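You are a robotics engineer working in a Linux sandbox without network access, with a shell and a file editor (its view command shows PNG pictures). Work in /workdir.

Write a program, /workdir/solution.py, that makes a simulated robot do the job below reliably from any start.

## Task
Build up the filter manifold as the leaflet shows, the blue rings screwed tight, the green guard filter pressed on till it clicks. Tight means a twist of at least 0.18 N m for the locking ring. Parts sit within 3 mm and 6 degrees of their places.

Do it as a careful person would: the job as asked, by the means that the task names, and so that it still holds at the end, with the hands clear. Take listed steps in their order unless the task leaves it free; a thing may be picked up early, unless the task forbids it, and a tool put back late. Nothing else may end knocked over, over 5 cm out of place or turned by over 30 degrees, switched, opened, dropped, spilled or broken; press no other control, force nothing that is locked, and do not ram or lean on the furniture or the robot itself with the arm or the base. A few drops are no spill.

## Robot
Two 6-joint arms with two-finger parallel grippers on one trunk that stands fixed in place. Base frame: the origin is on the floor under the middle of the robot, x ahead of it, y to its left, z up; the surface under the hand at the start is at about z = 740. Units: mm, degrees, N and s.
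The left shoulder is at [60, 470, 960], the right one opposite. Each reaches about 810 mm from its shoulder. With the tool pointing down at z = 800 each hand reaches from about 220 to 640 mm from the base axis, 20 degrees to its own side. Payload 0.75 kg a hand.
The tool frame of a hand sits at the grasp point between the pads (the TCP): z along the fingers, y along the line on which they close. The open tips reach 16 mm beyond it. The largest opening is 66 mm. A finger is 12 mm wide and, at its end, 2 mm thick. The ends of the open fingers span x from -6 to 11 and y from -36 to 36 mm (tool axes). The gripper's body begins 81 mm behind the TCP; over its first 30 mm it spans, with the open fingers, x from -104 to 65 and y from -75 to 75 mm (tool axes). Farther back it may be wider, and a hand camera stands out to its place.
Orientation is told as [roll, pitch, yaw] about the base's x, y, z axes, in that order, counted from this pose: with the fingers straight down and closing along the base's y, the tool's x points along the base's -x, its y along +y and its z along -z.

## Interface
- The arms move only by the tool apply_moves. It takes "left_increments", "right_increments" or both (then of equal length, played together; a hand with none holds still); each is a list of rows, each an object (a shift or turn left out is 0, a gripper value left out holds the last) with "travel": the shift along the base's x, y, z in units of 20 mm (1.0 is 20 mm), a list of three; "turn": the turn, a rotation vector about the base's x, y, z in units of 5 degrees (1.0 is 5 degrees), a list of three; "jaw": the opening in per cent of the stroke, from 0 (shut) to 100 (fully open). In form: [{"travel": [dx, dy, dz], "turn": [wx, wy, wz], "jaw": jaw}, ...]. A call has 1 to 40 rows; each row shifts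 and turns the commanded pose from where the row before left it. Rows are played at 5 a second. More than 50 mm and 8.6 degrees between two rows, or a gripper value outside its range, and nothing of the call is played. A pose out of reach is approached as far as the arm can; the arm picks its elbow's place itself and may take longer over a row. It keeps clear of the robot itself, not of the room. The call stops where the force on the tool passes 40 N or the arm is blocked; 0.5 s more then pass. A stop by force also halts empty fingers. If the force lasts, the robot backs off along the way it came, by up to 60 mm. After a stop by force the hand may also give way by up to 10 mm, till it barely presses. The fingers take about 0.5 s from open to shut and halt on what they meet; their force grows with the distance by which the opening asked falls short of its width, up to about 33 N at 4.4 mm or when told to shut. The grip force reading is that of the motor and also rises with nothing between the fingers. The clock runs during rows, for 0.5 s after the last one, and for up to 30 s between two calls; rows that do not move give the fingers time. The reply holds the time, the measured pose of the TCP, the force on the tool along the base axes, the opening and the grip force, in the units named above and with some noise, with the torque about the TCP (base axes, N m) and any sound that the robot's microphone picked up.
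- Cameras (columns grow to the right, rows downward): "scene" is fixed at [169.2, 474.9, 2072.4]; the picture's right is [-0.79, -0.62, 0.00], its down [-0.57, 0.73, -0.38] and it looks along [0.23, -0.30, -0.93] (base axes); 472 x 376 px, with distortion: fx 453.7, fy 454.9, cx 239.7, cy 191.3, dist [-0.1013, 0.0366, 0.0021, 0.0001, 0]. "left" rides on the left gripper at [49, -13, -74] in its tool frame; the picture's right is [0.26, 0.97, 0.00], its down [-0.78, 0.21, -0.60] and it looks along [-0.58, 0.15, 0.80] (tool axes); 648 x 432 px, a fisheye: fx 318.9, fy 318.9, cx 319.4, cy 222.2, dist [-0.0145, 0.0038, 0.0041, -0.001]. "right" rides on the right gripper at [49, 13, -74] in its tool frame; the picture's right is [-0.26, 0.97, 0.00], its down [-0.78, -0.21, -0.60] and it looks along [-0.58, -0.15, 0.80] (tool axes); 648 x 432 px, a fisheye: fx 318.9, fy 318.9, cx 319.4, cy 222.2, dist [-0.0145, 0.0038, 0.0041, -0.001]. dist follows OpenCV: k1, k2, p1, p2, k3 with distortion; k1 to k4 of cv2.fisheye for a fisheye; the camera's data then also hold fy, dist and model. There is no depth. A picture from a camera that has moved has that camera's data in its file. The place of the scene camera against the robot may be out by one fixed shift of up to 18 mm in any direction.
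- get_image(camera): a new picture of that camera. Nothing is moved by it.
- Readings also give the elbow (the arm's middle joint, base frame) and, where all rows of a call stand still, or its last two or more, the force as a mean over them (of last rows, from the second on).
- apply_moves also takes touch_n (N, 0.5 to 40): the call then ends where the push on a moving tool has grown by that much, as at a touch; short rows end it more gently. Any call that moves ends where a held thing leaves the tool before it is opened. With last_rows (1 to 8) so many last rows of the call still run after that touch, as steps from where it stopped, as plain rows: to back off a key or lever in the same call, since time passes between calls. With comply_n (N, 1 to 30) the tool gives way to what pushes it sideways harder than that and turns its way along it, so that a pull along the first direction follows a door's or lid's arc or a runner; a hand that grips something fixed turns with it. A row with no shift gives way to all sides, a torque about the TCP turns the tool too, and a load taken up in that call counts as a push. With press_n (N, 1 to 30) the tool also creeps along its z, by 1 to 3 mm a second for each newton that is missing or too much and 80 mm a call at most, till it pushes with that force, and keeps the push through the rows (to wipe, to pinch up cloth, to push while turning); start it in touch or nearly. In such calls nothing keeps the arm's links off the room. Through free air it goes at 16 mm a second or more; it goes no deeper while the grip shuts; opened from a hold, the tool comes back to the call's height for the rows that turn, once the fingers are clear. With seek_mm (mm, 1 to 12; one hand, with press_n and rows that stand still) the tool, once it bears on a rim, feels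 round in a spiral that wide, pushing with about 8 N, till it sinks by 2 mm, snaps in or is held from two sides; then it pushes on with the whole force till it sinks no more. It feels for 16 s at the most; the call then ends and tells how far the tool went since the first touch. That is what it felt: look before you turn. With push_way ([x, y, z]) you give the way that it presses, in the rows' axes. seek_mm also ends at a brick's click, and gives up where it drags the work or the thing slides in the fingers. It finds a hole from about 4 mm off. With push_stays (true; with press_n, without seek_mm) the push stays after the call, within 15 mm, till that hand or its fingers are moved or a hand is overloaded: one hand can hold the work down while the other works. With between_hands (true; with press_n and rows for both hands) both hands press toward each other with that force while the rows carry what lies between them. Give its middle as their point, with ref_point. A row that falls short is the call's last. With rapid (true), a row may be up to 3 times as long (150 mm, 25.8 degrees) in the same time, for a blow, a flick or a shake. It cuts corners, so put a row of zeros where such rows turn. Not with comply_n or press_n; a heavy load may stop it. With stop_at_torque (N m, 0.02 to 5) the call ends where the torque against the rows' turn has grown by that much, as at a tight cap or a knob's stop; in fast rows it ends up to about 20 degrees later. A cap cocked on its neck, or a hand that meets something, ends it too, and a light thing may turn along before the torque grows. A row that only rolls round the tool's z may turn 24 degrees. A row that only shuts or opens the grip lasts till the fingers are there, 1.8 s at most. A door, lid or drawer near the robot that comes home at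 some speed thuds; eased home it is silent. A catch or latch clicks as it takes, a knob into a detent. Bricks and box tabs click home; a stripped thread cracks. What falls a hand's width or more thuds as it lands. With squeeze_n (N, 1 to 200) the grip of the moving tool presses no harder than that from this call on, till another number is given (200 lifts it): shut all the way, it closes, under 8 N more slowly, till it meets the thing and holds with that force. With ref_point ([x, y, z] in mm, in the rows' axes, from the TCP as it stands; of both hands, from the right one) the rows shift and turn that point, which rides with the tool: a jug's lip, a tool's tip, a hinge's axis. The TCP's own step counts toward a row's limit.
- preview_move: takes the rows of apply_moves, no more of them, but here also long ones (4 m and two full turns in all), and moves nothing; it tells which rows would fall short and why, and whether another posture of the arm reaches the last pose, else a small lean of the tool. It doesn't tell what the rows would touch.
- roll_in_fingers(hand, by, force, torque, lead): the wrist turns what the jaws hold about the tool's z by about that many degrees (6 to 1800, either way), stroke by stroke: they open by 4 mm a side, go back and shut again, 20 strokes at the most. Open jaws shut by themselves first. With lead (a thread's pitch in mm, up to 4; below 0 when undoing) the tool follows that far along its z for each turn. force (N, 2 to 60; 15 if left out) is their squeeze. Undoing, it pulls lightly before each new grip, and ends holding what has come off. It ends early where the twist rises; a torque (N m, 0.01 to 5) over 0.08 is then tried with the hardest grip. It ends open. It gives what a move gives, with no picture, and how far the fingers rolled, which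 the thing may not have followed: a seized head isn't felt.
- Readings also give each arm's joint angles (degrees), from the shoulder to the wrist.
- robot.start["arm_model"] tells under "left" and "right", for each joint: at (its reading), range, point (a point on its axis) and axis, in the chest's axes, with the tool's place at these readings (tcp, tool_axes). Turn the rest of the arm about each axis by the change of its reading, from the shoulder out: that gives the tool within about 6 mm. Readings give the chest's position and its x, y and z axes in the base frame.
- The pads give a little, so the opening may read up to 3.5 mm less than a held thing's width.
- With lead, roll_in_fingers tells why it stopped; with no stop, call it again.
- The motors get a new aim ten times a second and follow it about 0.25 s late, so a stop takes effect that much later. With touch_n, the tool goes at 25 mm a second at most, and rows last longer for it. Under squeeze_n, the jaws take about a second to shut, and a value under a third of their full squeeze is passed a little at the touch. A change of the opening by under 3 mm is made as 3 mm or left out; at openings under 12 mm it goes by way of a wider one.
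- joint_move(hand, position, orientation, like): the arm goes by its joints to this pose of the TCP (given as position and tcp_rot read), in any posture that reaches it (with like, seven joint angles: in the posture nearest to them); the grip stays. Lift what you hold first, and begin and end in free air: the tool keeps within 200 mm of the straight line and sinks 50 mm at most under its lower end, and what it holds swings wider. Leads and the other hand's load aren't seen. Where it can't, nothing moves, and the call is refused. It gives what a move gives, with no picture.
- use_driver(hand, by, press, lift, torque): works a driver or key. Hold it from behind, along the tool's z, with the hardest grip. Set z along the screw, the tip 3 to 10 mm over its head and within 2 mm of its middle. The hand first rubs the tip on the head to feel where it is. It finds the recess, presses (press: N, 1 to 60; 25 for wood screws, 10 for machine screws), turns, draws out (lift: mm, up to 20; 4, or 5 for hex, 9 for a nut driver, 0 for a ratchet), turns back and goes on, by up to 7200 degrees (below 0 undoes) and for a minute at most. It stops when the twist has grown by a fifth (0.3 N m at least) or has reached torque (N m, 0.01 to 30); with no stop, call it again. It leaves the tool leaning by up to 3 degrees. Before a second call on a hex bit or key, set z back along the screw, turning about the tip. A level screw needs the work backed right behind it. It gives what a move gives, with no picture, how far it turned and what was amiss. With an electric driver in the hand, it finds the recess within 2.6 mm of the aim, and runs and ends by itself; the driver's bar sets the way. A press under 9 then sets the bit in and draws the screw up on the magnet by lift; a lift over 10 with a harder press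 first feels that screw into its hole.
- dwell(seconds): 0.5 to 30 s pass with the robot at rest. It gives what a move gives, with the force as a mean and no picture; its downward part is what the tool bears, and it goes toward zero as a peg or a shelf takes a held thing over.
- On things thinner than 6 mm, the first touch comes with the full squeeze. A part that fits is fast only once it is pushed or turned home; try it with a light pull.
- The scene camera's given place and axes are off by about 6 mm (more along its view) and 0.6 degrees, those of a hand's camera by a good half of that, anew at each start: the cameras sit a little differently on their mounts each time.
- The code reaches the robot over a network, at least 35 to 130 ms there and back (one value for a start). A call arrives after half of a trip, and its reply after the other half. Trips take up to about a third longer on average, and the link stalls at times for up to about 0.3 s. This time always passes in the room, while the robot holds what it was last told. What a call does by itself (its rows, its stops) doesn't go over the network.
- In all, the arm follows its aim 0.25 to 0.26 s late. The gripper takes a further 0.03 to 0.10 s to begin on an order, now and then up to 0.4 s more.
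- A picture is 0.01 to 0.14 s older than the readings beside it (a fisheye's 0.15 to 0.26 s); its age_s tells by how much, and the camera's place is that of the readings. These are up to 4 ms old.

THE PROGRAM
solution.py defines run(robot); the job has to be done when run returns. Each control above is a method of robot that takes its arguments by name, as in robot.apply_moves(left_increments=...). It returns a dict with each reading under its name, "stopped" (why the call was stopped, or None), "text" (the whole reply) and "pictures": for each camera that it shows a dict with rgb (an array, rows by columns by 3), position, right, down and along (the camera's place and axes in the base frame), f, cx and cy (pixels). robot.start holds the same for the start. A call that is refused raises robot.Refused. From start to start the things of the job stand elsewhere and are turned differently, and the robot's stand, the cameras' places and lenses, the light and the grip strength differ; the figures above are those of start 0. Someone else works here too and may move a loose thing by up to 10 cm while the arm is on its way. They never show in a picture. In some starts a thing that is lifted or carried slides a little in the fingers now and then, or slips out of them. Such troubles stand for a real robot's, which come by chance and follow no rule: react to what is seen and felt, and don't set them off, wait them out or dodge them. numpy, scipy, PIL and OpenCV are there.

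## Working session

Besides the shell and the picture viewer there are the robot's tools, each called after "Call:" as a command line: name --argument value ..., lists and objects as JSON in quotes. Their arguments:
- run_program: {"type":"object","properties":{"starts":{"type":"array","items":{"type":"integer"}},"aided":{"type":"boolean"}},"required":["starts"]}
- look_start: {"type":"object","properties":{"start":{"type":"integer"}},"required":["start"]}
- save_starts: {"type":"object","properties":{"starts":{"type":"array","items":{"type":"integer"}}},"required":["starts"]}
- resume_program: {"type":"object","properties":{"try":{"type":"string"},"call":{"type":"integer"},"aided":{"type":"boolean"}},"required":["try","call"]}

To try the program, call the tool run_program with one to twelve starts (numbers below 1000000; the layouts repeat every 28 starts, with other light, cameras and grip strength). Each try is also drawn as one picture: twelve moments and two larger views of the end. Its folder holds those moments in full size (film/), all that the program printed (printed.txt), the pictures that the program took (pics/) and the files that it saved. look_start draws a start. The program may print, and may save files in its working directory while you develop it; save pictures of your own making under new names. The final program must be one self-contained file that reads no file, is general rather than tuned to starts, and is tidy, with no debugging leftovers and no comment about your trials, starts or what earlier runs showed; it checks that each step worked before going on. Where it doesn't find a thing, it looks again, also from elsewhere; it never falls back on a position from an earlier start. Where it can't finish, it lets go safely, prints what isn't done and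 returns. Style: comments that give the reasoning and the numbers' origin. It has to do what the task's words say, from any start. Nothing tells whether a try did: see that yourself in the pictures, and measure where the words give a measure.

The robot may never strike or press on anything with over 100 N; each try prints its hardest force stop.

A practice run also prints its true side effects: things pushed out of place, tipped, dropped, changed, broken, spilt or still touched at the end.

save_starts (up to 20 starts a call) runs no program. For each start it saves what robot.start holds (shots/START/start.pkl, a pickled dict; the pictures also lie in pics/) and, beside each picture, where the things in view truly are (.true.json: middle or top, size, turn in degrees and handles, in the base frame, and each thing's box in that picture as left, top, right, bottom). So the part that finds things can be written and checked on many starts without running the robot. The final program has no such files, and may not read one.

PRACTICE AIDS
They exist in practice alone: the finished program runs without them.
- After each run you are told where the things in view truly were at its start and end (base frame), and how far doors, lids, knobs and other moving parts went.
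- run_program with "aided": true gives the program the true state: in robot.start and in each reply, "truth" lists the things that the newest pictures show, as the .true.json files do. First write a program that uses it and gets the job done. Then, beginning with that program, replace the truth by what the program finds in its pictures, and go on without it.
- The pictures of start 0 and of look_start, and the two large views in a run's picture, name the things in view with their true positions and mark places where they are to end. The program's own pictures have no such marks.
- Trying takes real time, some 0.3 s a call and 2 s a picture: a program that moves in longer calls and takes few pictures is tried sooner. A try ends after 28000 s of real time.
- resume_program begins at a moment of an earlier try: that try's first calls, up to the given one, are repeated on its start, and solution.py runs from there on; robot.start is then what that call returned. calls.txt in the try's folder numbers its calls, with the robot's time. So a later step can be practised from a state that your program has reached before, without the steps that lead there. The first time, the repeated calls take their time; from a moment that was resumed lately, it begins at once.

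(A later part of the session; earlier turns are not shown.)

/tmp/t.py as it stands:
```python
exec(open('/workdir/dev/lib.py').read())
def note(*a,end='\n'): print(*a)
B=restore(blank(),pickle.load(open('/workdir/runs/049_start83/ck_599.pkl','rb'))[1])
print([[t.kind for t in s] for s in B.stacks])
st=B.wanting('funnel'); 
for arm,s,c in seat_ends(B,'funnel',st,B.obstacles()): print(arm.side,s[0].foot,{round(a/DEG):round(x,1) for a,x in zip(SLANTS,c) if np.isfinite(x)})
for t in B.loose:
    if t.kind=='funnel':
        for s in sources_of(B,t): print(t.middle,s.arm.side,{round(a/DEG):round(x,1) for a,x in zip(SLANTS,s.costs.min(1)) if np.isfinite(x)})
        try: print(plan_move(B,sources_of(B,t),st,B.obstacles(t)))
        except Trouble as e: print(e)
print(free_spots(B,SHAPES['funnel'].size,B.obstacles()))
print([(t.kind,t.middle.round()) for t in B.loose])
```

```bash
cd /workdir/dev; cat src/50_plan.py; cat src/70_hand.py; cat lib.py
```

```text
# ----------------------------------------------------------------------------- planning

TIPS = np.array([3.0, 0, 16])  # the middle between the fingertips (tool frame)
PINCH = TIPS - (0, 0, 5)  # where parts are held
SLANTS = np.arange(-172.5, 181, 7.5) * DEG
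TURNS, FINE_TURNS = np.arange(0, 360, 15) * DEG, np.arange(0, 360, 5) * DEG
HOVER = 65.0  # from this far back the hand camera shows a part whole, clear of the fingers
CRAMPED = 1.5  # mm of room, beyond what is asked to spare, that are too few for the wide opening

# Where each part is taken: the height of the pinch on its outline, its width there, the most that
# the fingers may slant against its axis when it is fitted, the squeeze (N; 200 is the hardest
# grip) and by how much pads and part give under that. A bung goes oval under more than a light grip.
Grip = collections.namedtuple("Grip", "height width slant squeeze give", defaults=(200, 2))
GRIPS = {"guard": Grip(24.5, 43.6, 38 * DEG), "bung": Grip(24, 42, 38 * DEG, 8, 4),
         "head": Grip(48, 49.8, 46 * DEG), "frit": Grip(6.5, 35.8, 38 * DEG),
         "funnel": Grip(45, 42.6, 46 * DEG), "ring": Grip(10, 58.2, 46 * DEG),
         "unit": Grip(67.8, 58.2, 46 * DEG), "lid": Grip(19, 13.4, 46 * DEG)}

# The gripper's body as seen by the other hand (tool frame): rails, the two cameras, the wrist.
BODY = [((-32, 32), (-75, 75), (-115, -81)), ((-107, -30), (-26, 26), (-140, -85)),
        ((30, 68), (-32, 32), (-110, -70)), ((-38, 38), (-42, 42), (-230, -115))]
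ROBOT = [box((-230, 182), (-600, 600), (760, 835)), box((-40, 135), (395, 545), (835, 990)),
         box((-40, 135), (-545, -395), (835, 990))]


def opening(kind, cramped=False):
    return min(66.0, GRIPS[kind].width + (9 if cramped else 18))


@functools.lru_cache(None)
def hand_points(width):
    """Points on the hand, and the extra room (mm) that each asks for: more far from the tips."""
    points = []
    for z in (16.1, 10, 3, -5, -14, -24, -34, -44, -52, -66):
        x0, x1, y0, y1 = (np.interp(-z, -FINGER[[0, 1, 3, 4], 0], FINGER[[0, 1, 3, 4], k]) for k in range(1, 5))
        across = np.linspace(x0, x1, int((x1 - x0) / 11) + 2)
        points += [box(across, side * (width / 2 + np.array([y0, y1])), [z]) for side in (-1, 1)]
    for solid in BODY:
        grid = box(*(np.linspace(low, high, int((high - low) / 24) + 2) for low, high in solid))
        points.append(grid[np.isclose(grid[..., None], solid).any((1, 2))])
    points = np.vstack(points)
    return points, np.interp(-points[:, 2], (0, 70), (0, 7))


def room(X, spare, obstacles, most=30.0, floor=TABLE - 4):
    """The least gap between each set of points (..., n, 3) and the bench or the obstacles.

    The bench counts as 4 mm lower, as its height is well known and touching it does no harm."""
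    flat = X.reshape(-1, 3)
    x, y, z = columns = np.ascontiguousarray(flat.T, np.float32)
    gaps, least, greatest = flat[:, 2] - floor, columns.min(1), columns.max(1)
    for obstacle in obstacles:
        skin = obstacle.skin
        low, high = np.float32(skin.min(0) - most - 8), np.float32(skin.max(0) + most + 8)
        if (low < greatest).all() and (high > least).all():
            near = np.flatnonzero((z < high[2]) & (x > low[0]) & (x < high[0]) & (y > low[1]) & (y < high[1]))
            gaps[near] = np.minimum(gaps[near], obstacle.gap(flat[near]))
    return np.minimum((gaps.reshape(X.shape[:-1]) - spare).min(-1), most)


def hand_room(p, R, width, obstacles, load=None, care=1.0, most=30.0):
    """The gap round the hand in these poses, with the points of a load (tool frame)."""
    points, spare = hand_points(round(width))
    spare = care * spare
    if load is not None:
        points, spare = np.vstack([points, load]), np.r_[spare, np.zeros(len(load))]
    return room(p[..., None, :] + points @ np.swapaxes(R, -1, -2), spare, obstacles, most)


def strain(q):
    """How awkward a posture is: near or past the joints' ends, far from those of the calibration,
    or stretched out, where each millimetre takes the elbow a long way and it sticks."""
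    margin = np.minimum(q - LOWEST, HIGHEST - q) / DEG
    return ((2 * np.maximum(0, 1 - margin / 14) ** 2 + 6 * np.maximum(0, -margin)).sum(-1)
            + (np.maximum(0, 62 - q[..., 2] / DEG) / 14) ** 2
            + (q[..., 3] / (70 * DEG)) ** 2 + (q[..., 5] / (120 * DEG)) ** 2)


def gap_cost(gap):
    return np.where(gap > 0.5, 24 / (np.abs(gap) + 1) ** 1.3 - 0.4, np.inf)


def pose_costs(arm, p, R, kind, obstacles, rise=45.0):
    """What it costs to handle a part in these tool poses; infinite where the hand can't get in and out.

    The open hand comes and goes along its fingers, the laden one from `rise` mm above. Where
    it is cramped, a narrower opening and less room to spare will do, at a price."""
    back = R[..., 2]
    ways = np.stack([p, p - HOVER * back, p + UP * rise, p - 0.4 * HOVER * back, p + UP * rise / 2])
    costs = strain(arm.joints(ways[:3], np.stack([R] * 3), slack=3.5 * DEG)).max(0) + 4 * (1 + back[..., 2]) ** 2
    good = np.isfinite(costs) & (back[..., 2] < -np.cos(63 * DEG))
    costs[~good] = np.inf
    if good.any():
        ways, R = ways[:, good], R[good]
        gap = hand_room(ways, R, opening(kind), obstacles, most=14).min(0)
        extra, cramped = gap_cost(gap), (gap > -9) & (gap <= CRAMPED)
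        if cramped.any():
            gap = hand_room(ways[:, cramped], R[cramped], opening(kind, True), obstacles, care=0.4, most=10).min(0)
            extra[cramped] = 7 + gap_cost(gap)
        costs[good] += extra
    return costs


def jaw_for(p, R, kind, obstacles):
    return opening(kind, hand_room(np.array([p, p - 0.4 * HOVER * R[:, 2]]), np.array([R, R]), opening(kind),
                                   obstacles).min() <= CRAMPED)


def grasp_axes(axis, slant=SLANTS[:, None], turn=TURNS):
    """Tool axes that pinch a thing across its axis, slanted against it and turned about it."""
    return frame_of(axis) @ about(2, turn) @ about(1, -slant) @ DOWN


def grasp_place(thing, R, height=None):
    return thing.at(height or GRIPS[thing.kind].height) - R @ PINCH


def grasp_costs(arm, thing, obstacles, rise=45.0, turns=TURNS):
    """Costs by slant and turn."""
    R = grasp_axes(thing.axis, turn=turns)
    return pose_costs(arm, grasp_place(thing, R), R, thing.kind, obstacles, rise)


def best_stroke(costs):
    """(cost, first index, steps) of the best clockwise sweep through these costs by turn."""
    return min((costs[np.arange(first - steps, first + 1)].max() + 30 / steps, first, steps)
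               for first in range(len(TURNS)) for steps in range(1, 9))


def hand_blocks(p, R):
    """An open hand as an obstacle for the other."""
    return [Block(p + corners @ R.T)
            for corners in [box(*solid) for solid in BODY] + [block.corners for block in finger_blocks(66)]]


def route(arm, goal, width, obstacles, load=None):
    """Joint waypoints to the goal: straight if that is clear, else by way of a pose above or
    behind each end. Nothing may pass between empty fingers, as they may be closing."""
    ends = np.array([arm.q, goal])
    if load is None:
        load = box([TIPS[0]], np.linspace(-width, width, 7) / 2, (16, 3, -14))
    places, axes = arm.tool(ends)
    at_ends = hand_room(places, axes, width, obstacles, load)

    def leg(a, b):
        """Its length, the room that it lacks (mm), and whether it would touch something."""
        p, R = arm.tool(np.linspace(a, b, int(np.abs(b - a).max() / (2.5 * DEG)) + 3))
        gaps, far = hand_room(p, R, width, obstacles, load), np.linalg.norm(p[:, None] - places, axis=2)
        # The arm cuts corners and trails by up to 20 mm; near the ends there may be less room.
        lack = (np.minimum(22, (at_ends - 1 + 0.4 * far).min(1)) - gaps).max()
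        return (np.linalg.norm(np.diff(p, axis=0), axis=1).sum(), max(lack, 0),
                (gaps < np.minimum(6, (at_ends - 5 + 0.1 * far).min(1))).any())

    exits = []
    for q, p, R in zip(ends, places, axes):
        steps = np.vstack([np.outer((40, 90, 150), UP), np.outer((50, 110), -R[:, 2])])
        outs = np.vstack([q - np.outer((0, 7, 14, 24, 36), np.eye(6)[1]) * DEG,
                          arm.joints(p + steps, np.array([R] * len(steps)))])
        exits.append([(out, *leg(q, out)) for out in outs if np.isfinite(out).all()])
    # A millimetre of room is worth 60 mm of way.
    offers = sorted(((one[1] + two[1] + 60 * max(one[2], two[2]), one, two) for one, two in itertools.product(*exits)
                     if not (one[3] or two[3])), key=lambda offer: offer[0])
    best, least = None, np.inf
    for cost, one, two in offers:
        if cost < least:
            _, lack, touches = leg(one[0], two[0])
            cost = one[1] + two[1] + 60 * max(one[2], two[2], lack)
            if cost < least and not touches:
                best, least = [ends[0], one[0], two[0], goal], cost
    if best is None:
        raise Trouble("no clear way for the %s arm" % arm.side)
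    note(' route', np.round(np.array([arm.tool(q)[0] - p for q, p in zip(best[1:3], places)]).ravel()), 'cost %.0f' % least) if least > 0 else None  #D
    return [b for a, b in zip(best, best[1:]) if np.abs(b - a).max() > 1e-6] or [goal]


def vantage(arm, point, distance, obstacles, shunned):
    """(cost, joints) of the best pose to see the point from, unlike the shunned eyes."""
    R = about(2, TURNS) @ about(1, -np.arange(-15, 50, 10)[:, None] * DEG) @ DOWN
    way = R @ unit(np.array([0, 0, 80.0]) - arm.lens)  # just below the fingertips in the picture
    eye = point - way * distance
    p = eye - R @ arm.lens
    q = arm.joints(p, R)
    costs = np.nan_to_num(strain(q) + 0.4 * np.abs(q - arm.q).sum(-1), nan=np.inf)
    for other in shunned:
        costs += 6 * np.maximum(0, 1 - angle(way, unit(point - other)) / (40 * DEG))
    good = np.isfinite(costs)
    if good.any():
        line = point - way[good][:, None] * np.arange(45, distance, 8)[:, None]
        costs[good] += (np.where(hand_room(p[good], R[good], 66, obstacles) > 18, 0, np.inf)
                        + 0.3 * np.maximum(0, 18 - room(line, 0, obstacles)))
    best = np.unravel_index(costs.argmin(), costs.shape)
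    return costs[best], q[best]
# ----------------------------------------------------------------------------- small moves

def carried(arm):
    """The part in the fingers, in the room's frame."""
    p, R = arm.tool()
    return Thing(arm.load.kind, p + R @ arm.load.foot, R @ arm.load.axis)


def hold(arm, thing):
    """Note where this part sits in the fingers."""
    p, R = arm.tool()
    arm.load.foot, arm.load.axis = (thing.foot - p) @ R, thing.axis @ R


def grip(arm, jaw, squeeze=200):
    arm.call([{"jaw": float(np.clip(jaw / 0.66, 0, 100))}], squeeze_n=squeeze)


def let_go(arm, jaw):
    """Take the push off first, or the freed arm would spring on."""
    arm.aim(arm.q, 8)
    thing, arm.load = arm.load and carried(arm), None
    grip(arm, jaw)
    return thing


def glide(arm, p, R, step=6.0, **options):
    """Go straight to this tool pose, `step` mm a row."""
    p0, R0 = arm.tool()
    shares = np.linspace(0, 1, int(np.linalg.norm(p - p0) / 30) + 2)[1:, None]
    way = arm.joints(p0 + shares * (p - p0), spin(shares * spin_between(R0, R)) @ R0, slack=8 * DEG)
    arm.follow([(q, step) for q in way], **options)


def shift(arm, way, step=10.0, **options):
    """Go straight by this way, or by as much of it as is within reach."""
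    p, R = arm.tool()
    ends = p + np.multiply.outer((1, 0.85, 0.7, 0.5), way)
    reached = np.isfinite(arm.joints(ends, np.array([R] * 4), slack=8 * DEG)).all(1)
    glide(arm, ends[reached.argmax()], R, step, **options)


def back_off(arm, jaw=None):
    shift(arm, -HOVER * arm.tool()[1][:, 2], jaw=jaw)


def steer(arm, point, goal, within, dip=1.5):
    """Bring a point down onto the goal in short steps, lining it up on the way.

    The joints stick and slip, so each step lands about a millimetre off; the last bit is only
    taken once a step has landed well. It may end `dip` mm too low, or on top of something."""
    for _ in range(14):
        off = goal - arm.at(point)
        say(arm, off, point)  #D
        lined_up, touching = np.linalg.norm(off[:2]) < within, arm.bearing() > 4
        if lined_up and (-1.5 < off[2] < dip or touching):
            return
        rise = 0.75 * off[2] if lined_up else 0.7 * (off[2] + 1.5)
        arm.nudge(point, np.r_[0.9 * off[:2], max(rise, 1) if touching else rise])


def sink(arm, point, goal, force, stride=5.0, guided=False):
    """Go down till the point is at the goal's height or is held up against this force; gives
    how far it stays above. A part that is guided by a hole is left to find its own way.

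    A joint's friction stalls one step or two. After three it is blocked, whatever the force
    reads, and more steps would only wind the arm up to jump aside when it comes free."""
    stalls = 0
    for _ in range(20):
        off = goal - arm.at(point)
        say(arm, off, point)  #D
        if off[2] > -0.7:
            break
        step = np.clip(-off[2], 2, stride)
        arm.nudge(point, np.r_[off[:2] * (0.3 if guided else 0.8), -step], force * (stalls > 0))
        stalls = 0 if goal[2] - arm.at(point)[2] - off[2] > 0.3 * step else stalls + 1
        if stalls > 2 or stalls == 2 and arm.bearing() > force / 2:
            break
    return arm.at(point)[2] - goal[2]


def press(arm, point, goal, force):
    """Push straight down at the goal: each joint is told to go as much further as it will yield."""
    R = arm.tool()[1]
    q, deeper = arm.joints(goal - R @ point - np.outer((0, 2), UP), R, slack=1)
    lead = 0.75 * friction(q) * np.clip((deeper - q) / (0.15 * DEG), -1, 1)
    arm.aim(q + lead + arm.yielding(q, point, force), 4)
    say(arm, goal - arm.at(point), point)  #D
import glob,pickle,time,sys,json,os
sys.path.insert(0,'/workdir/dev')
for f in sorted(glob.glob('/workdir/dev/src/[0-9]*.py')): exec(compile(open(f).read(),f,'exec'))
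np.set_printoptions(precision=2,suppress=True,linewidth=200)
class Rb: pass
def load(path):
    st,L=pickle.load(open(path,'rb')); rb=Rb(); rb.start=st; arms={s:Arm(rb,s) for s in ('left','right')}; views=[]
    for s,rep,p in L: arms[s].read(rep); views.append(View(arms[s],p))
    return list(arms.values()),views
def truth(k):
    T={}
    for f in glob.glob(f'/workdir/shots/{k%28}/pics/*.true.json'):
        for e in json.load(open(f))['things']: T[tuple(e['centre'])]=e
    return [(e['name'].split()[-1].replace('disc','frit'),np.array(e['centre']),e.get('tilt')) for e in T.values()]
def draw(v,things=(),s=1,blocks=(),flip=True):
    im=cv2.resize(v.rgb[...,::-1],None,fx=s,fy=s,interpolation=cv2.INTER_CUBIC)
    def dots(U,col):
        for u in U: cv2.circle(im,tuple(np.round(((u+.5)*s-.5)*16).astype(int)),10,col,-1,shift=4)
    for t in things:
        m=v.match(t,list(things)+list(blocks),2)
        if m: dots(v.project(m[0]),(0,255,255) if t.kind not in('lid','frit','funnel') else (255,0,255))
    for b in blocks:
        c=b.corners; on=np.abs(c@b.planes[:,:3].T+b.planes[:,3])<.05
        for i in range(len(c)):
            for j in range(i):
                if (on[i]&on[j]).sum()>=2:
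                    X=np.linspace(c[i],c[j],int(np.linalg.norm(c[i]-c[j])/3)+2); X=X[v.shows(X)]; dots(v.project(X),(0,255,0))
    return im[::-1,::-1].copy() if flip else im
def sheet(ims,n,path='/tmp/a.png'):
    ims=list(ims); ims+=[ims[0]*0]*(-len(ims)%n); cv2.imwrite(path,np.vstack([np.hstack(ims[i:i+n]) for i in range(0,len(ims),n)]))
def loadcal(k,name='cal'):
    arms,views=load(f'/workdir/runs/011_start{k}/log.pkl'); E,S=pickle.load(open(f'/tmp/{name}{k}.pkl','rb'))[:2]
    for a,(e,x) in zip(arms,E): a.error,a.expected=e,x
    for v,s in zip(views,S): v.slack=s; v.place()
    return arms,views
exec(open('/workdir/dev/d_state.py').read())
def bench(k,run='033'):
    d=f'/workdir/runs/{run}_start{k}/'; arms,views=load(d+'log.pkl'); E,S=pickle.load(open(d+'cal.pkl','rb'))
    B=restore(Bench(arms[0].robot),pickle.load(open(d+'ck_survey.pkl','rb'))[1]); m=dict(zip(arms,B.arms))
    for v,s in zip(views,S): v.arm=m[v.arm]; v.slack=s; v.place()
    return B,views
LOGS=[32,33,36,37,39,40,43,44,46,47,49,50]

def picture(path):
    p=json.load(open(path[:-4]+'.json')); p['rgb']=cv2.imread(path)[...,::-1].copy(); return p
def blank():
    rb=Rb(); rb.start=pickle.load(open('/workdir/shots/0/start.pkl','rb')); return Bench(rb)
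def note(*a,end='\n'): pass
def shot(*a): pass
def looks(run):
    """yields (call, caller, bench, view) lazily: list of thunks"""
    d=glob.glob(f'/workdir/runs/{run}*')[0]; L=[]
    with open(d+'/looks.pkl','rb') as f:
        while True:
            try: L.append(pickle.load(f))
            except EOFError: break
    pics=sorted(p for p in glob.glob(d+'/pics/*.png')); pics=sorted(pics,key=lambda p:int(os.path.basename(p).split('_')[0]))[-len(L):]
    def get(i):
        n,cam,caller,D=L[i]; B=restore(blank(),D); arm=B.arms[cam=='right']; return B,arm,View(arm,picture(pics[i]))
    return [(n,caller,D,functools.partial(get,i)) for i,(n,cam,caller,D) in enumerate(L)]
def crop(v,things,centre,half=60,s=4,others=(),dots=True):
    u=v.project(centre); M=np.array([[-s,0,s*(u[0]+half)],[0,-s,s*(u[1]+half)]],float)
    im=cv2.warpAffine(v.rgb[...,::-1].copy(),M,(int(2*half*s),int(2*half*s)),flags=cv2.INTER_CUBIC)
    for t in things if dots else ():
        m=v.match(t,list(things)+list(others),2)
        if m:
            for p in v.project(m[0])@M[:,:2].T+M[:,2]: cv2.circle(im,tuple(np.round(p*16).astype(int)),16,(0,255,255) if t.kind not in('lid','frit','funnel') else (255,0,255),-1,shift=4)
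    return im
```

```bash
cd /workdir/dev; cat src/75_parts.py
```

```text
# ----------------------------------------------------------------------------- moving parts

LIFT = 45.0  # mm that a part is raised before it is carried, enough to draw a head out of its bung
ABOVE = 38.0  # from this high above a stack the camera sees its top past the part in the fingers
LEANS = spin([(0, 0, 0)] + [tilt * about(2, heading)[:, 0] for tilt in np.radians([7, 14, 24])
                            for heading in np.radians(range(0, 360, 45))])
NEAR = box(np.arange(-4.5, 5, 1.5), np.arange(-4.5, 5, 1.5), (-4, -2, 0, 2, 4, 7, 10))
ON_RIM = box(np.arange(-24, 25, 3), np.arange(-24, 25, 3), np.arange(-12, 4, 3))


def spot(thing, views, others, reach):
    """Fit a thing that rests within `reach` mm of where it is thought to."""
    turns = about(2, np.radians([0] if abs(thing.axis[2]) > 0.99 else [-12, -6, 0, 6, 12]))
    return locate(thing, views, others, turns, level_grid(reach, reach / 9),
                  spread=(reach / 2, reach / 2, 0.6), tilt=(0.02, 0.02, 0.15))


def inspect(bench, arm):
    """Measure how the part sits in the fingers, where it may have slid or swung; gives the picture."""
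    view, R, thing = bench.look(arm), arm.tool()[1], carried(arm)
    for most, reach in ((12, 6), (90, 12)):
        swings = spin(np.radians(range(-most, most + 1, 6))[:, None] * R[:, 1])
        locate(thing, [view], (), swings, level_grid(reach, 1.5)[:, [0, 2, 1]] @ R.T, arm.at(PINCH),
               spread=(3, 0.5, 3), tilt=(0.02, 0.15, 0.02), frame=R)
        if thing.score > 0.6:
            break
    note('inspect', (thing.at(GRIPS[thing.kind].height) - arm.at(PINCH)) @ R, 'deg %.1f' % (angle(thing.axis, carried(arm).axis) / DEG), thing.score, 'w', arm.width)  #D
    if thing.score > 0.3:
        hold(arm, thing)
    return view


def reach_for(bench, arm, thing, R):
    """Look at the thing from just behind the grasp, then bring the open fingers round it."""
    was, obstacles = thing.copy(), bench.around(thing)
    jaw = jaw_for(grasp_place(thing, R), R, thing.kind, obstacles)
    bench.travel(arm, arm.joints(grasp_place(thing, R) - HOVER * R[:, 2], R, slack=4 * DEG), jaw=jaw)
    view = bench.look(arm)
    found = spot(thing, [view], bench.things(thing), 9)
    note('hover', thing.middle - was.middle, 'deg %.1f' % (angle(thing.axis, was.axis) / DEG), found); shot(bench, view, [thing], thing.kind + '_hover')  #D
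    if found < 0.38:
        thing.foot, thing.axis = was.foot, was.axis
        bench.doubt(thing)
        raise Trouble("the %s is not where it was" % thing.kind)
    R = spin(np.cross(was.axis, thing.axis)) @ R
    if hand_room(grasp_place(thing, R), R, jaw, obstacles, care=0) < -1.5:
        raise Trouble("the %s has moved up to something" % thing.kind)
    glide(arm, grasp_place(thing, R) - 8 * R[:, 2] + 4 * UP, R, step=10, rest=False)
    steer(arm, PINCH, thing.at(GRIPS[thing.kind].height) + UP * 0.5, 1.5)
    return jaw


def pick(bench, arm, thing, R):
    """Take a loose part and lift it clear; gives a picture of it in the fingers."""
    hand = GRIPS[thing.kind]
    jaw = reach_for(bench, arm, thing, R)
    grip(arm, 0, hand.squeeze)
    note('shut', rel(arm, arm.at(PINCH) - thing.at(hand.height)), arm.width)  #D
    bench.loose.remove(thing)
    if not -hand.give - 3 < arm.width - hand.width < 3:
        let_go(arm, jaw)
        raise Trouble("the fingers did not get the %s right" % thing.kind)
    lift = max([LIFT] + [stack[-1].skin[:, 2].max() - thing.foot[2] + 15 for stack in bench.under(thing)])
    arm.load, thing.tries = thing, 0
    hold(arm, thing.copy())
    thing.foot[1] -= thing.at(hand.height)[1]  # the fingers have drawn it to their middle
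    shift(arm, UP * lift)
    view = inspect(bench, arm)
    shot(bench, view, [carried(arm)], thing.kind + '_held')  #D
    return view


def carry_poses(arm, goal):
    """Tool poses, by turn, that put the part in the fingers where the goal is."""
    across = unit(np.cross([0, 1.0, 0], arm.load.axis))
    R = frame_of(goal.axis) @ about(2, TURNS) @ np.array([across, np.cross(arm.load.axis, across), arm.load.axis])
    return goal.foot - R @ arm.load.foot, R


def bring(bench, arm, goal, height):
    """Carry the part to so high above the goal, with the hand turned as suits there.

    Gives the opening that there is room for."""
    p, R = carry_poses(arm, goal)
    costs = pose_costs(arm, grasp_place(goal, R), R, goal.kind, bench.obstacles(), height)
    if not np.isfinite(costs.min()):
        raise Trouble("the %s can't be put there as it is held" % goal.kind)
    best = costs.argmin()
    bench.travel(arm, arm.joints(p[best] + UP * height, R[best], slack=8 * DEG))
    return jaw_for(grasp_place(goal, R[best]), R[best], goal.kind, bench.obstacles())


def line_up(arm, goal, height):
    """Set the part parallel to the goal and so high above it, leaving the joints sliding down."""
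    R = spin(np.cross(carried(arm).axis, goal.axis)) @ arm.tool()[1]
    glide(arm, goal.foot + UP * height - R @ arm.load.foot, R, step=5, rest=False)


def put_down(bench, arm, goal):
    """Leave the part on the bench, to be taken in another way or by the other hand."""
    jaw = bring(bench, arm, goal, LIFT)
    inspect(bench, arm)
    line_up(arm, goal, 15)
    sink(arm, arm.load.foot, goal.foot - UP * 3, 1)
    thing = arm.load
    thing.foot = let_go(arm, jaw).foot * (1, 1, 0) + UP * goal.foot[2]
    thing.axis = goal.axis
    back_off(arm)
    views = [bench.look(arm)]
    if spot(thing, views, bench.things(), 18) < SURE:
        bench.loose.append(thing)  # the arm has to keep clear of it
        views += bench.views_from([thing.middle], 170, views)
        bench.loose.remove(thing)
        spot(thing, views, bench.things(), 18)
    note('left', thing.foot - goal.foot, thing.score, len(views)); shot(bench, views[-1], [thing], thing.kind + '_down')  #D
    if thing.score < 0.42:
        raise Trouble("the %s did not stay where it was put" % goal.kind)
    bench.loose.append(thing)


def sight(bench, stack, kind, views, hiding):
    """Take the place of what a part is to go on from pictures in which the part shows too: so
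    the arm's own error, up to 3 mm, drops out. Gives whether it is there."""
    base = footing(stack, kind)
    probe, others = Thing.around(base.kind, base.middle), bench.things(base) + hiding
    options = dict(spread=(1.5, 1.5, 0.7), tilt=0.01 if len(stack) > 2 else 0.001, reaches=(5, 3, 2))
    fit(probe, views, others, **options)
    if probe.seen >= 80:  # enough shows to tell whether the fit has caught a rim's inner edge for its outer
        locate(probe, views, others, LEANS[:1], box(*[np.arange(-3, 3.1)] * 2, (-1.5, 0, 1.5)), **options)
    note(' sight', base.kind, probe.middle - base.middle, 'deg %.1f' % (angle(probe.axis, UP) / DEG), probe.score, probe.seen)  #D
    if (probe.score - 0.3) * probe.seen > 6:  # 0.3 agree by chance, and a short arc doesn't tell a place
        for thing in stack[2:]:
            if thing is not base:
                thing.move(probe.middle - base.middle)
        base.foot, base.axis = probe.foot, probe.axis
    return probe.score > 0.25 or probe.seen < 60


def enter(bench, arm, stack, free):
    """From above the stack, get the part over the rim and home; gives whether it went.

    A part that stands on the rim would swing in the fingers if it were slid about, so it is
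    rather tried afresh, aimed a little nearer or farther: the camera is least sure of that."""
    if angle(arm.tool()[1][:, 2], -UP) > 26 * DEG:  # the seat would lie beyond the picture's edge
        shift(arm, -UP * ABOVE / 2)
    kind, view = arm.load.kind, inspect(bench, arm)
    there = sight(bench, stack, kind, [view], [carried(arm)])
    shot(bench, view, [carried(arm)] + stack, kind + '_over')  #D
    if not there and not stack[-1].doubted:
        stack[-1].doubted = True
        bench.unchecked.append(stack)
        return False
    goal, foot = seat_on(stack, kind), arm.load.foot
    # The ring's bore is wide; what has to find the funnel is the lip, 11.5 mm up inside it.
    mouth = stack[-1].at(stack[-1].shape.top - 11.5) if kind == "ring" else goal.at(free)
    mouth += (1.5, 0, -1.5)[arm.load.tries % 3] * unit(view.axes[:, 2] * (1, 1, 0))
    line_up(arm, Thing(kind, mouth, goal.axis), 24 if kind == "ring" else 16)
    steer(arm, foot, mouth + UP * 2.5, 0.8, dip=4 if free > 5 else 2.5)
    print(' >', end='')  #D
    if kind == "frit":  # the fingertips would meet the rim first and glance off by more than its 1.5 mm of play
        return True
    if free < 5:  # too shallow to be felt; the picture afterwards tells
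        sink(arm, foot, goal.foot - UP, 1, stride=3)
        return True
    if sink(arm, foot, mouth - UP * 5, 3) > 1.5:
        return False
    print(' >', end='')  #D
    arm.sounds = []
    sink(arm, foot, goal.foot - UP * 1.5, 3, stride=9, guided=True)
    print(' >', end='')  #D
    if kind == "guard":  # it clicks at 12 to 24 N, and from 26 N on it slides in the fingers
        for force in range(8, 29, 4):
            if "snap" not in arm.sounds:
                press(arm, foot, np.r_[arm.at(foot)[:2], goal.foot[2]], force)
    note('end', rel(arm, arm.at(foot) - goal.foot), set(arm.sounds))  #D
    return "snap" in arm.sounds if kind == "guard" else arm.at(foot)[2] < goal.foot[2] + min(free / 2, 8)


def tamp(arm, bung):
    """Press a bung home with the fingertips either side of its bore. It seats at 6 to 10 N."""
    R, top = arm.tool()[1], bung.at(bung.shape.top)
    glide(arm, top + UP * 22 - R @ TIPS, R)
    grip(arm, 24)
    steer(arm, TIPS, top + UP * 8, 1.5, dip=6)
    print(' >', end='')  #D
    sink(arm, TIPS, top - UP * 2, 1)
    print(' >', end='')  #D
    arm.sounds = []  #D
    for force in (8, 15):
        press(arm, TIPS, np.r_[arm.at(TIPS)[:2], top[2] - 1], force)
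    note('tamped', rel(arm, arm.at(TIPS) - top), set(arm.sounds))  #D
    arm.aim(arm.q, 8)


def slide_in(bench, stack, frit):
    """Draw a frit off the rim into its recess, with the fingertips on its face. It stops at the
    far wall, so the fingers go 2.5 mm further than needed."""
    face, way = frit.middle + UP * frit.shape.middle, (stack[-1].middle - frit.middle) * (1, 1, 0)
    R = grasp_axes(UP, np.radians([[8], [15], [23], [30]]))
    # The fingers take no more room than on a lid's knob.
    costs = [pose_costs(arm, face - R @ TIPS, R, "lid", bench.around(frit)) for arm in bench.arms]
    side, slant, turn = np.unravel_index(np.argmin(costs), np.shape(costs))
    arm, R = bench.arms[side], R[slant, turn]
    bench.travel(arm, arm.joints(face - R @ TIPS - HOVER * R[:, 2], R, slack=4 * DEG), jaw=14)
    glide(arm, face + UP * 16 - R @ TIPS, R, step=10, rest=False)
    steer(arm, TIPS, face + UP * 6, 2, dip=5)
    print(' >', end='')  #D
    sink(arm, TIPS, face - UP * 5, 2, stride=3)
    print(' >', end='')  #D
    end = arm.at(TIPS) + way + 2.5 * unit(way)
    for _ in range(10):
        if (end - arm.at(TIPS)) @ way > 0:
            arm.nudge(TIPS, 2.5 * unit(way) - 0.5 * UP, 2)
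            say(arm, end - arm.at(TIPS), TIPS)  #D
    arm.aim(arm.q, 8)
    back_off(arm, 66)
    bench.loose.remove(frit)
    if not judge(bench, stack, frit, [bench.look(arm)]):
        raise Trouble("the frit did not slide in")


def shows_frit(frit, head, view):
    """An empty recess has a frit's outline too, but it is no brighter than the rim round it,
    whereas a frit is 1.2 to 1.5 times as bright, unless a lamp glares on the rim."""
    circle = about(2, TURNS)[..., 0]
    rim = head.at(head.shape.top) + 22.3 * circle
    rim = view.brightness(rim[~frit.hides(view.eye, rim)])
    face = view.brightness(frit.at(frit.shape.top) + 10 * circle)
    return min(len(face), len(rim)) > 6 and np.median(face) > 1.12 * np.median(rim)


def find_on(bench, stack, thing, views, shifts):
    """Fit a part that may lie on the stack, off by one of these shifts; gives the fit's score."""
    locate(thing, views, bench.things(thing), LEANS, shifts, spread=(2.5, 2.5, 3), tilt=0.06)
    if thing.kind == "frit" and not any(shows_frit(thing, stack[-1], view) for view in views):
        thing.score = 0.0
    return thing.score


def misfit(bench, stack, thing, views):
    """Measure a part and what it sits on in the same pictures. Gives how far off it is, as a share
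    of what is let pass: a little less than the 3 mm and 6 degrees of the task, and less still
    for a frit, which leans by 5 degrees when it lies on the rim of its recess."""
    sight(bench, stack, thing.kind, views, [thing])
    goal = seat_on(stack, thing.kind)
    thing.foot, thing.axis = goal.foot, goal.axis
    find_on(bench, stack, thing, views, NEAR)
    off, lean = thing.middle - goal.middle, angle(thing.axis, goal.axis) / DEG
    note('PLACED', thing.kind, off, 'deg %.1f' % lean, thing.score, thing.seen, len(views)); shot(bench, views[-1], stack + [thing], thing.kind + '_placed')  #D
    return max(np.linalg.norm(off[:2]) / 2.6, off[2] / (4 if thing.kind == "ring" else 2.6),
               lean / (3.5 if thing.kind == "frit" else 5), 0.38 / (thing.score + 1e-3))


def judge(bench, stack, thing, views):
    """Add the part to the stack if it sits right; a doubt is settled from more sides.

    A part that sits askew counts as loose, one that isn't there as missing."""
    for attempt in range(3):
        if misfit(bench, stack, thing, views) < (2 if thing.kind == "guard" else 1):  # that one has clicked
            if thing.kind in ("guard", "bung"):  # these sit fast, so their true place is the seat's
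                thing.foot, thing.axis = seat_on(stack, thing.kind).foot, UP
            stack.append(thing)
            return True
        if attempt < 2:
            bench.loose.append(thing)  # the arm has to keep clear of it
            views += bench.views_from([seat_on(stack, thing.kind).middle], 150, views)
            bench.loose.remove(thing)
    if thing.score > 0.38:
        bench.loose.append(thing)
    return False


def mount(bench, arm, stack):
    """Fit the part in the fingers on the stack, let go, and look whether it sits right."""
    thing = arm.load
    free = stack[-1].shape.top - SEATS[thing.kind].rise  # this high above its seat it is clear
    jaw = bring(bench, arm, seat_on(stack, thing.kind), free + ABOVE)
    if not enter(bench, arm, stack, free):
        arm.aim(arm.q, 8)
        shift(arm, UP * (seat_on(stack, thing.kind).foot[2] + free + ABOVE - carried(arm).foot[2]), 6)
        inspect(bench, arm)
        raise Trouble("the %s did not go home" % thing.kind)
    thing.foot, thing.axis = (left := let_go(arm, jaw)).foot, left.axis
    if thing.kind == "bung":
        tamp(arm, seat_on(stack, "bung"))
    back_off(arm, jaw)
    if not judge(bench, stack, thing, [bench.look(arm)]):
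        raise Trouble("the %s does not sit right" % thing.kind)


def look_on_top(bench, stack, kind, views):
    """Look whether a missing part has fallen onto its seat, or onto the rim above that."""
    thing = seat_on(stack, kind)
    misfit(bench, stack, thing, views)
    if thing.score > SURE:
        judge(bench, stack, thing, views)
        return
    thing = Thing(kind, stack[-1].at(stack[-1].shape.top))
    if find_on(bench, stack, thing, views, ON_RIM) > 0.42:
        bench.loose.append(thing)
        # So wide a search also turns up likenesses, so a new picture has to bear it out.
        views = bench.views_from([thing.middle], 150, views)
        if not views or find_on(bench, stack, thing, views, NEAR - UP * 3) < SURE:
            bench.loose.remove(thing)
    note('TOP', kind, thing.middle, thing.score, thing in bench.loose)  #D


def check_stack(bench, stack):
    """Look whether all that was built on this seat is still there, and whether a missing part has
    come to lie on it. What sits on a faulty part is loose as well."""
    bench.unchecked = [other for other in bench.unchecked if other is not stack]
    parts, views = stack[1:], []
    centre = stack[-1].at(stack[-1].shape.top / 2 - 8 * len(parts))
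    for _ in range(2):
        views += bench.views_from([centre], 140 + 15 * len(parts), views)
    if not views:
        return
    for level, thing in enumerate(parts, 1):
        probe = thing.copy()
        # A part that hardly shows lies well under the next one.
        if misfit(bench, stack[:level], probe, views) > 1 and probe.seen > 60 * len(views):
            del stack[level:]
            bench.solids += parts[level:]  # the arm has to keep clear of them
            sits = judge(bench, stack, thing, views)
            del bench.solids[len(bench.solids) - len(parts[level:]):]
            if not sits:
                bench.loose += [upper for upper in parts[level:] if locate(
                    upper, views, bench.things(), LEANS, level_grid(12, 2), tilt=0.06) > 0.38]
                return
            stack += parts[level:]
    for kind in bench.missing():
        if kind != "guard" and stack in bench.wanting(kind):
            look_on_top(bench, stack, kind, views)
```

```bash
cd /workdir; cat runs/051_start111/printed.txt | head -40; ls runs/051_start111 runs/048_start83; python3 /tmp/t.py
```

```text
trying again: the guard is not where it was
trying again: no hand can get at a guard
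trying again: the frit is not where it was
trying again: no hand can take a funnel to its place
trying again: no hand can take a funnel to its place
trying again: no hand can take a funnel to its place
trying again: no hand can take a funnel to its place
trying again: no hand can take a funnel to its place
trying again: no hand can take a funnel to its place
trying again: no hand can take a funnel to its place
trying again: no hand can take a funnel to its place
trying again: no hand can take a funnel to its place
trying again: no hand can take a funnel to its place
trying again: no hand can take a funnel to its place
trying again: no hand can take a funnel to its place
trying again: no hand can take a funnel to its place
trying again: no hand can take a funnel to its place
not done: 1 guard(s) not fitted, 1 funnel(s) not fitted, 3 ring(s) not fitted, 3 lid(s) not fitted, 3 ring(s) not tight
runs/048_start83:
calls.pkl
calls.txt
ck_133.pkl
ck_178.pkl
ck_228.pkl
ck_256.pkl
ck_298.pkl
ck_347.pkl
ck_383.pkl
ck_413.pkl
ck_453.pkl
ck_477.pkl
ck_496.pkl
ck_500.pkl
ck_504.pkl
ck_51.pkl
ck_510.pkl
ck_72.pkl
ck_93.pkl
film
film.png
looks.pkl
pics
printed.txt
solution.py
v0054_funnel_hover.jpg
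v0060_funnel_held.jpg
v0072_funnel_down.jpg
v0075_head_hover.jpg
v0081_head_held.jpg
v0093_head_down.jpg
v0096_guard_hover.jpg
v0102_guard_held.jpg
v0105_guard_over.jpg
v0133_guard_placed.jpg
v0136_bung_hover.jpg
v0142_bung_held.jpg
v0144_bung_over.jpg
v0178_bung_placed.jpg
v0180_bung_hover.jpg
v0186_bung_held.jpg
v0188_bung_over.jpg
v0228_bung_placed.jpg
v0230_bung_hover.jpg
v0244_bung_held.jpg
v0256_bung_down.jpg
v0259_bung_hover.jpg
v0265_bung_held.jpg
v0268_bung_over.jpg
v0298_bung_placed.jpg
v0301_head_hover.jpg
v0307_head_held.jpg
v0309_head_over.jpg
v0321_head_over.jpg
v0347_head_placed.jpg
v0349_head_hover.jpg
v0363_head_held.jpg
v0366_head_over.jpg
v0383_head_placed.jpg
v0385_head_hover.jpg
v0392_head_held.jpg
v0395_head_over.jpg
v0413_head_placed.jpg
v0415_frit_hover.jpg
v0421_frit_held.jpg
v0423_frit_over.jpg
v0435_frit_placed.jpg
v0437_frit_placed.jpg
v0439_frit_placed.jpg
v0453_frit_placed.jpg
v0456_frit_hover.jpg
v0463_frit_held.jpg
v0465_frit_over.jpg
v0477_frit_placed.jpg
v0480_frit_hover.jpg
v0486_frit_held.jpg
v0489_frit_over.jpg
v0496_bung_placed.jpg
v0496_frit_placed.jpg
v0496_head_placed.jpg
v0500_bung_placed.jpg
v0500_frit_placed.jpg
v0500_head_placed.jpg
v0504_bung_placed.jpg
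v0504_frit_placed.jpg
v0504_head_placed.jpg

runs/051_start111:
calls.txt
film
film.png
pics
printed.txt
solution.py
[['cup', 'bung', 'head', 'frit', 'funnel'], ['cup', 'bung', 'head', 'frit', 'funnel'], ['cup', 'bung', 'head', 'frit'], ['nipple', 'guard']]
left [542.02 143.38 739.13] {-45: np.float64(24.9), -38: np.float64(18.6), -30: np.float64(13.3), -22: np.float64(9.2), -15: np.float64(6.6), -7: np.float64(7.2), 7: np.float64(4.3), 15: np.float64(0.7), 22: np.float64(0.7), 30: np.float64(1.2), 38: np.float64(1.9), 45: np.float64(3.5)}
right [542.02 143.38 739.13] {}
[ 579.78 -258.48  770.97] left {}
[ 579.78 -258.48  770.97] right {-52: np.float64(2.0), -45: np.float64(1.5), -38: np.float64(1.2), -30: np.float64(1.0), -22: np.float64(1.0), -15: np.float64(1.0), -7: np.float64(1.2), 0: np.float64(1.2), 7: np.float64(0.3), 15: np.float64(0.3), 22: np.float64(0.3), 30: np.float64(0.7), 38: np.float64(1.5), 45: np.float64(2.0), 52: np.float64(2.6), 60: np.float64(3.4)}
no hand can take a funnel to its place
[array([ 450., -180.,  740.]), array([610., -20., 740.]), array([ 610., -180.,  740.]), array([410., 220., 740.]), array([410., 300., 740.]), array([ 410., -240.,  740.]), array([ 490., -240.,  740.])]
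[('ring', array([735., 306., 748.])), ('ring', array([560., 528., 748.])), ('ring', array([427., 520., 749.])), ('funnel', array([ 580., -258.,  771.])), ('lid', array([ 393., -122.,  752.])), ('lid', array([ 425., -342.,  753.])), ('lid', array([ 535., -159.,  752.]))]
```

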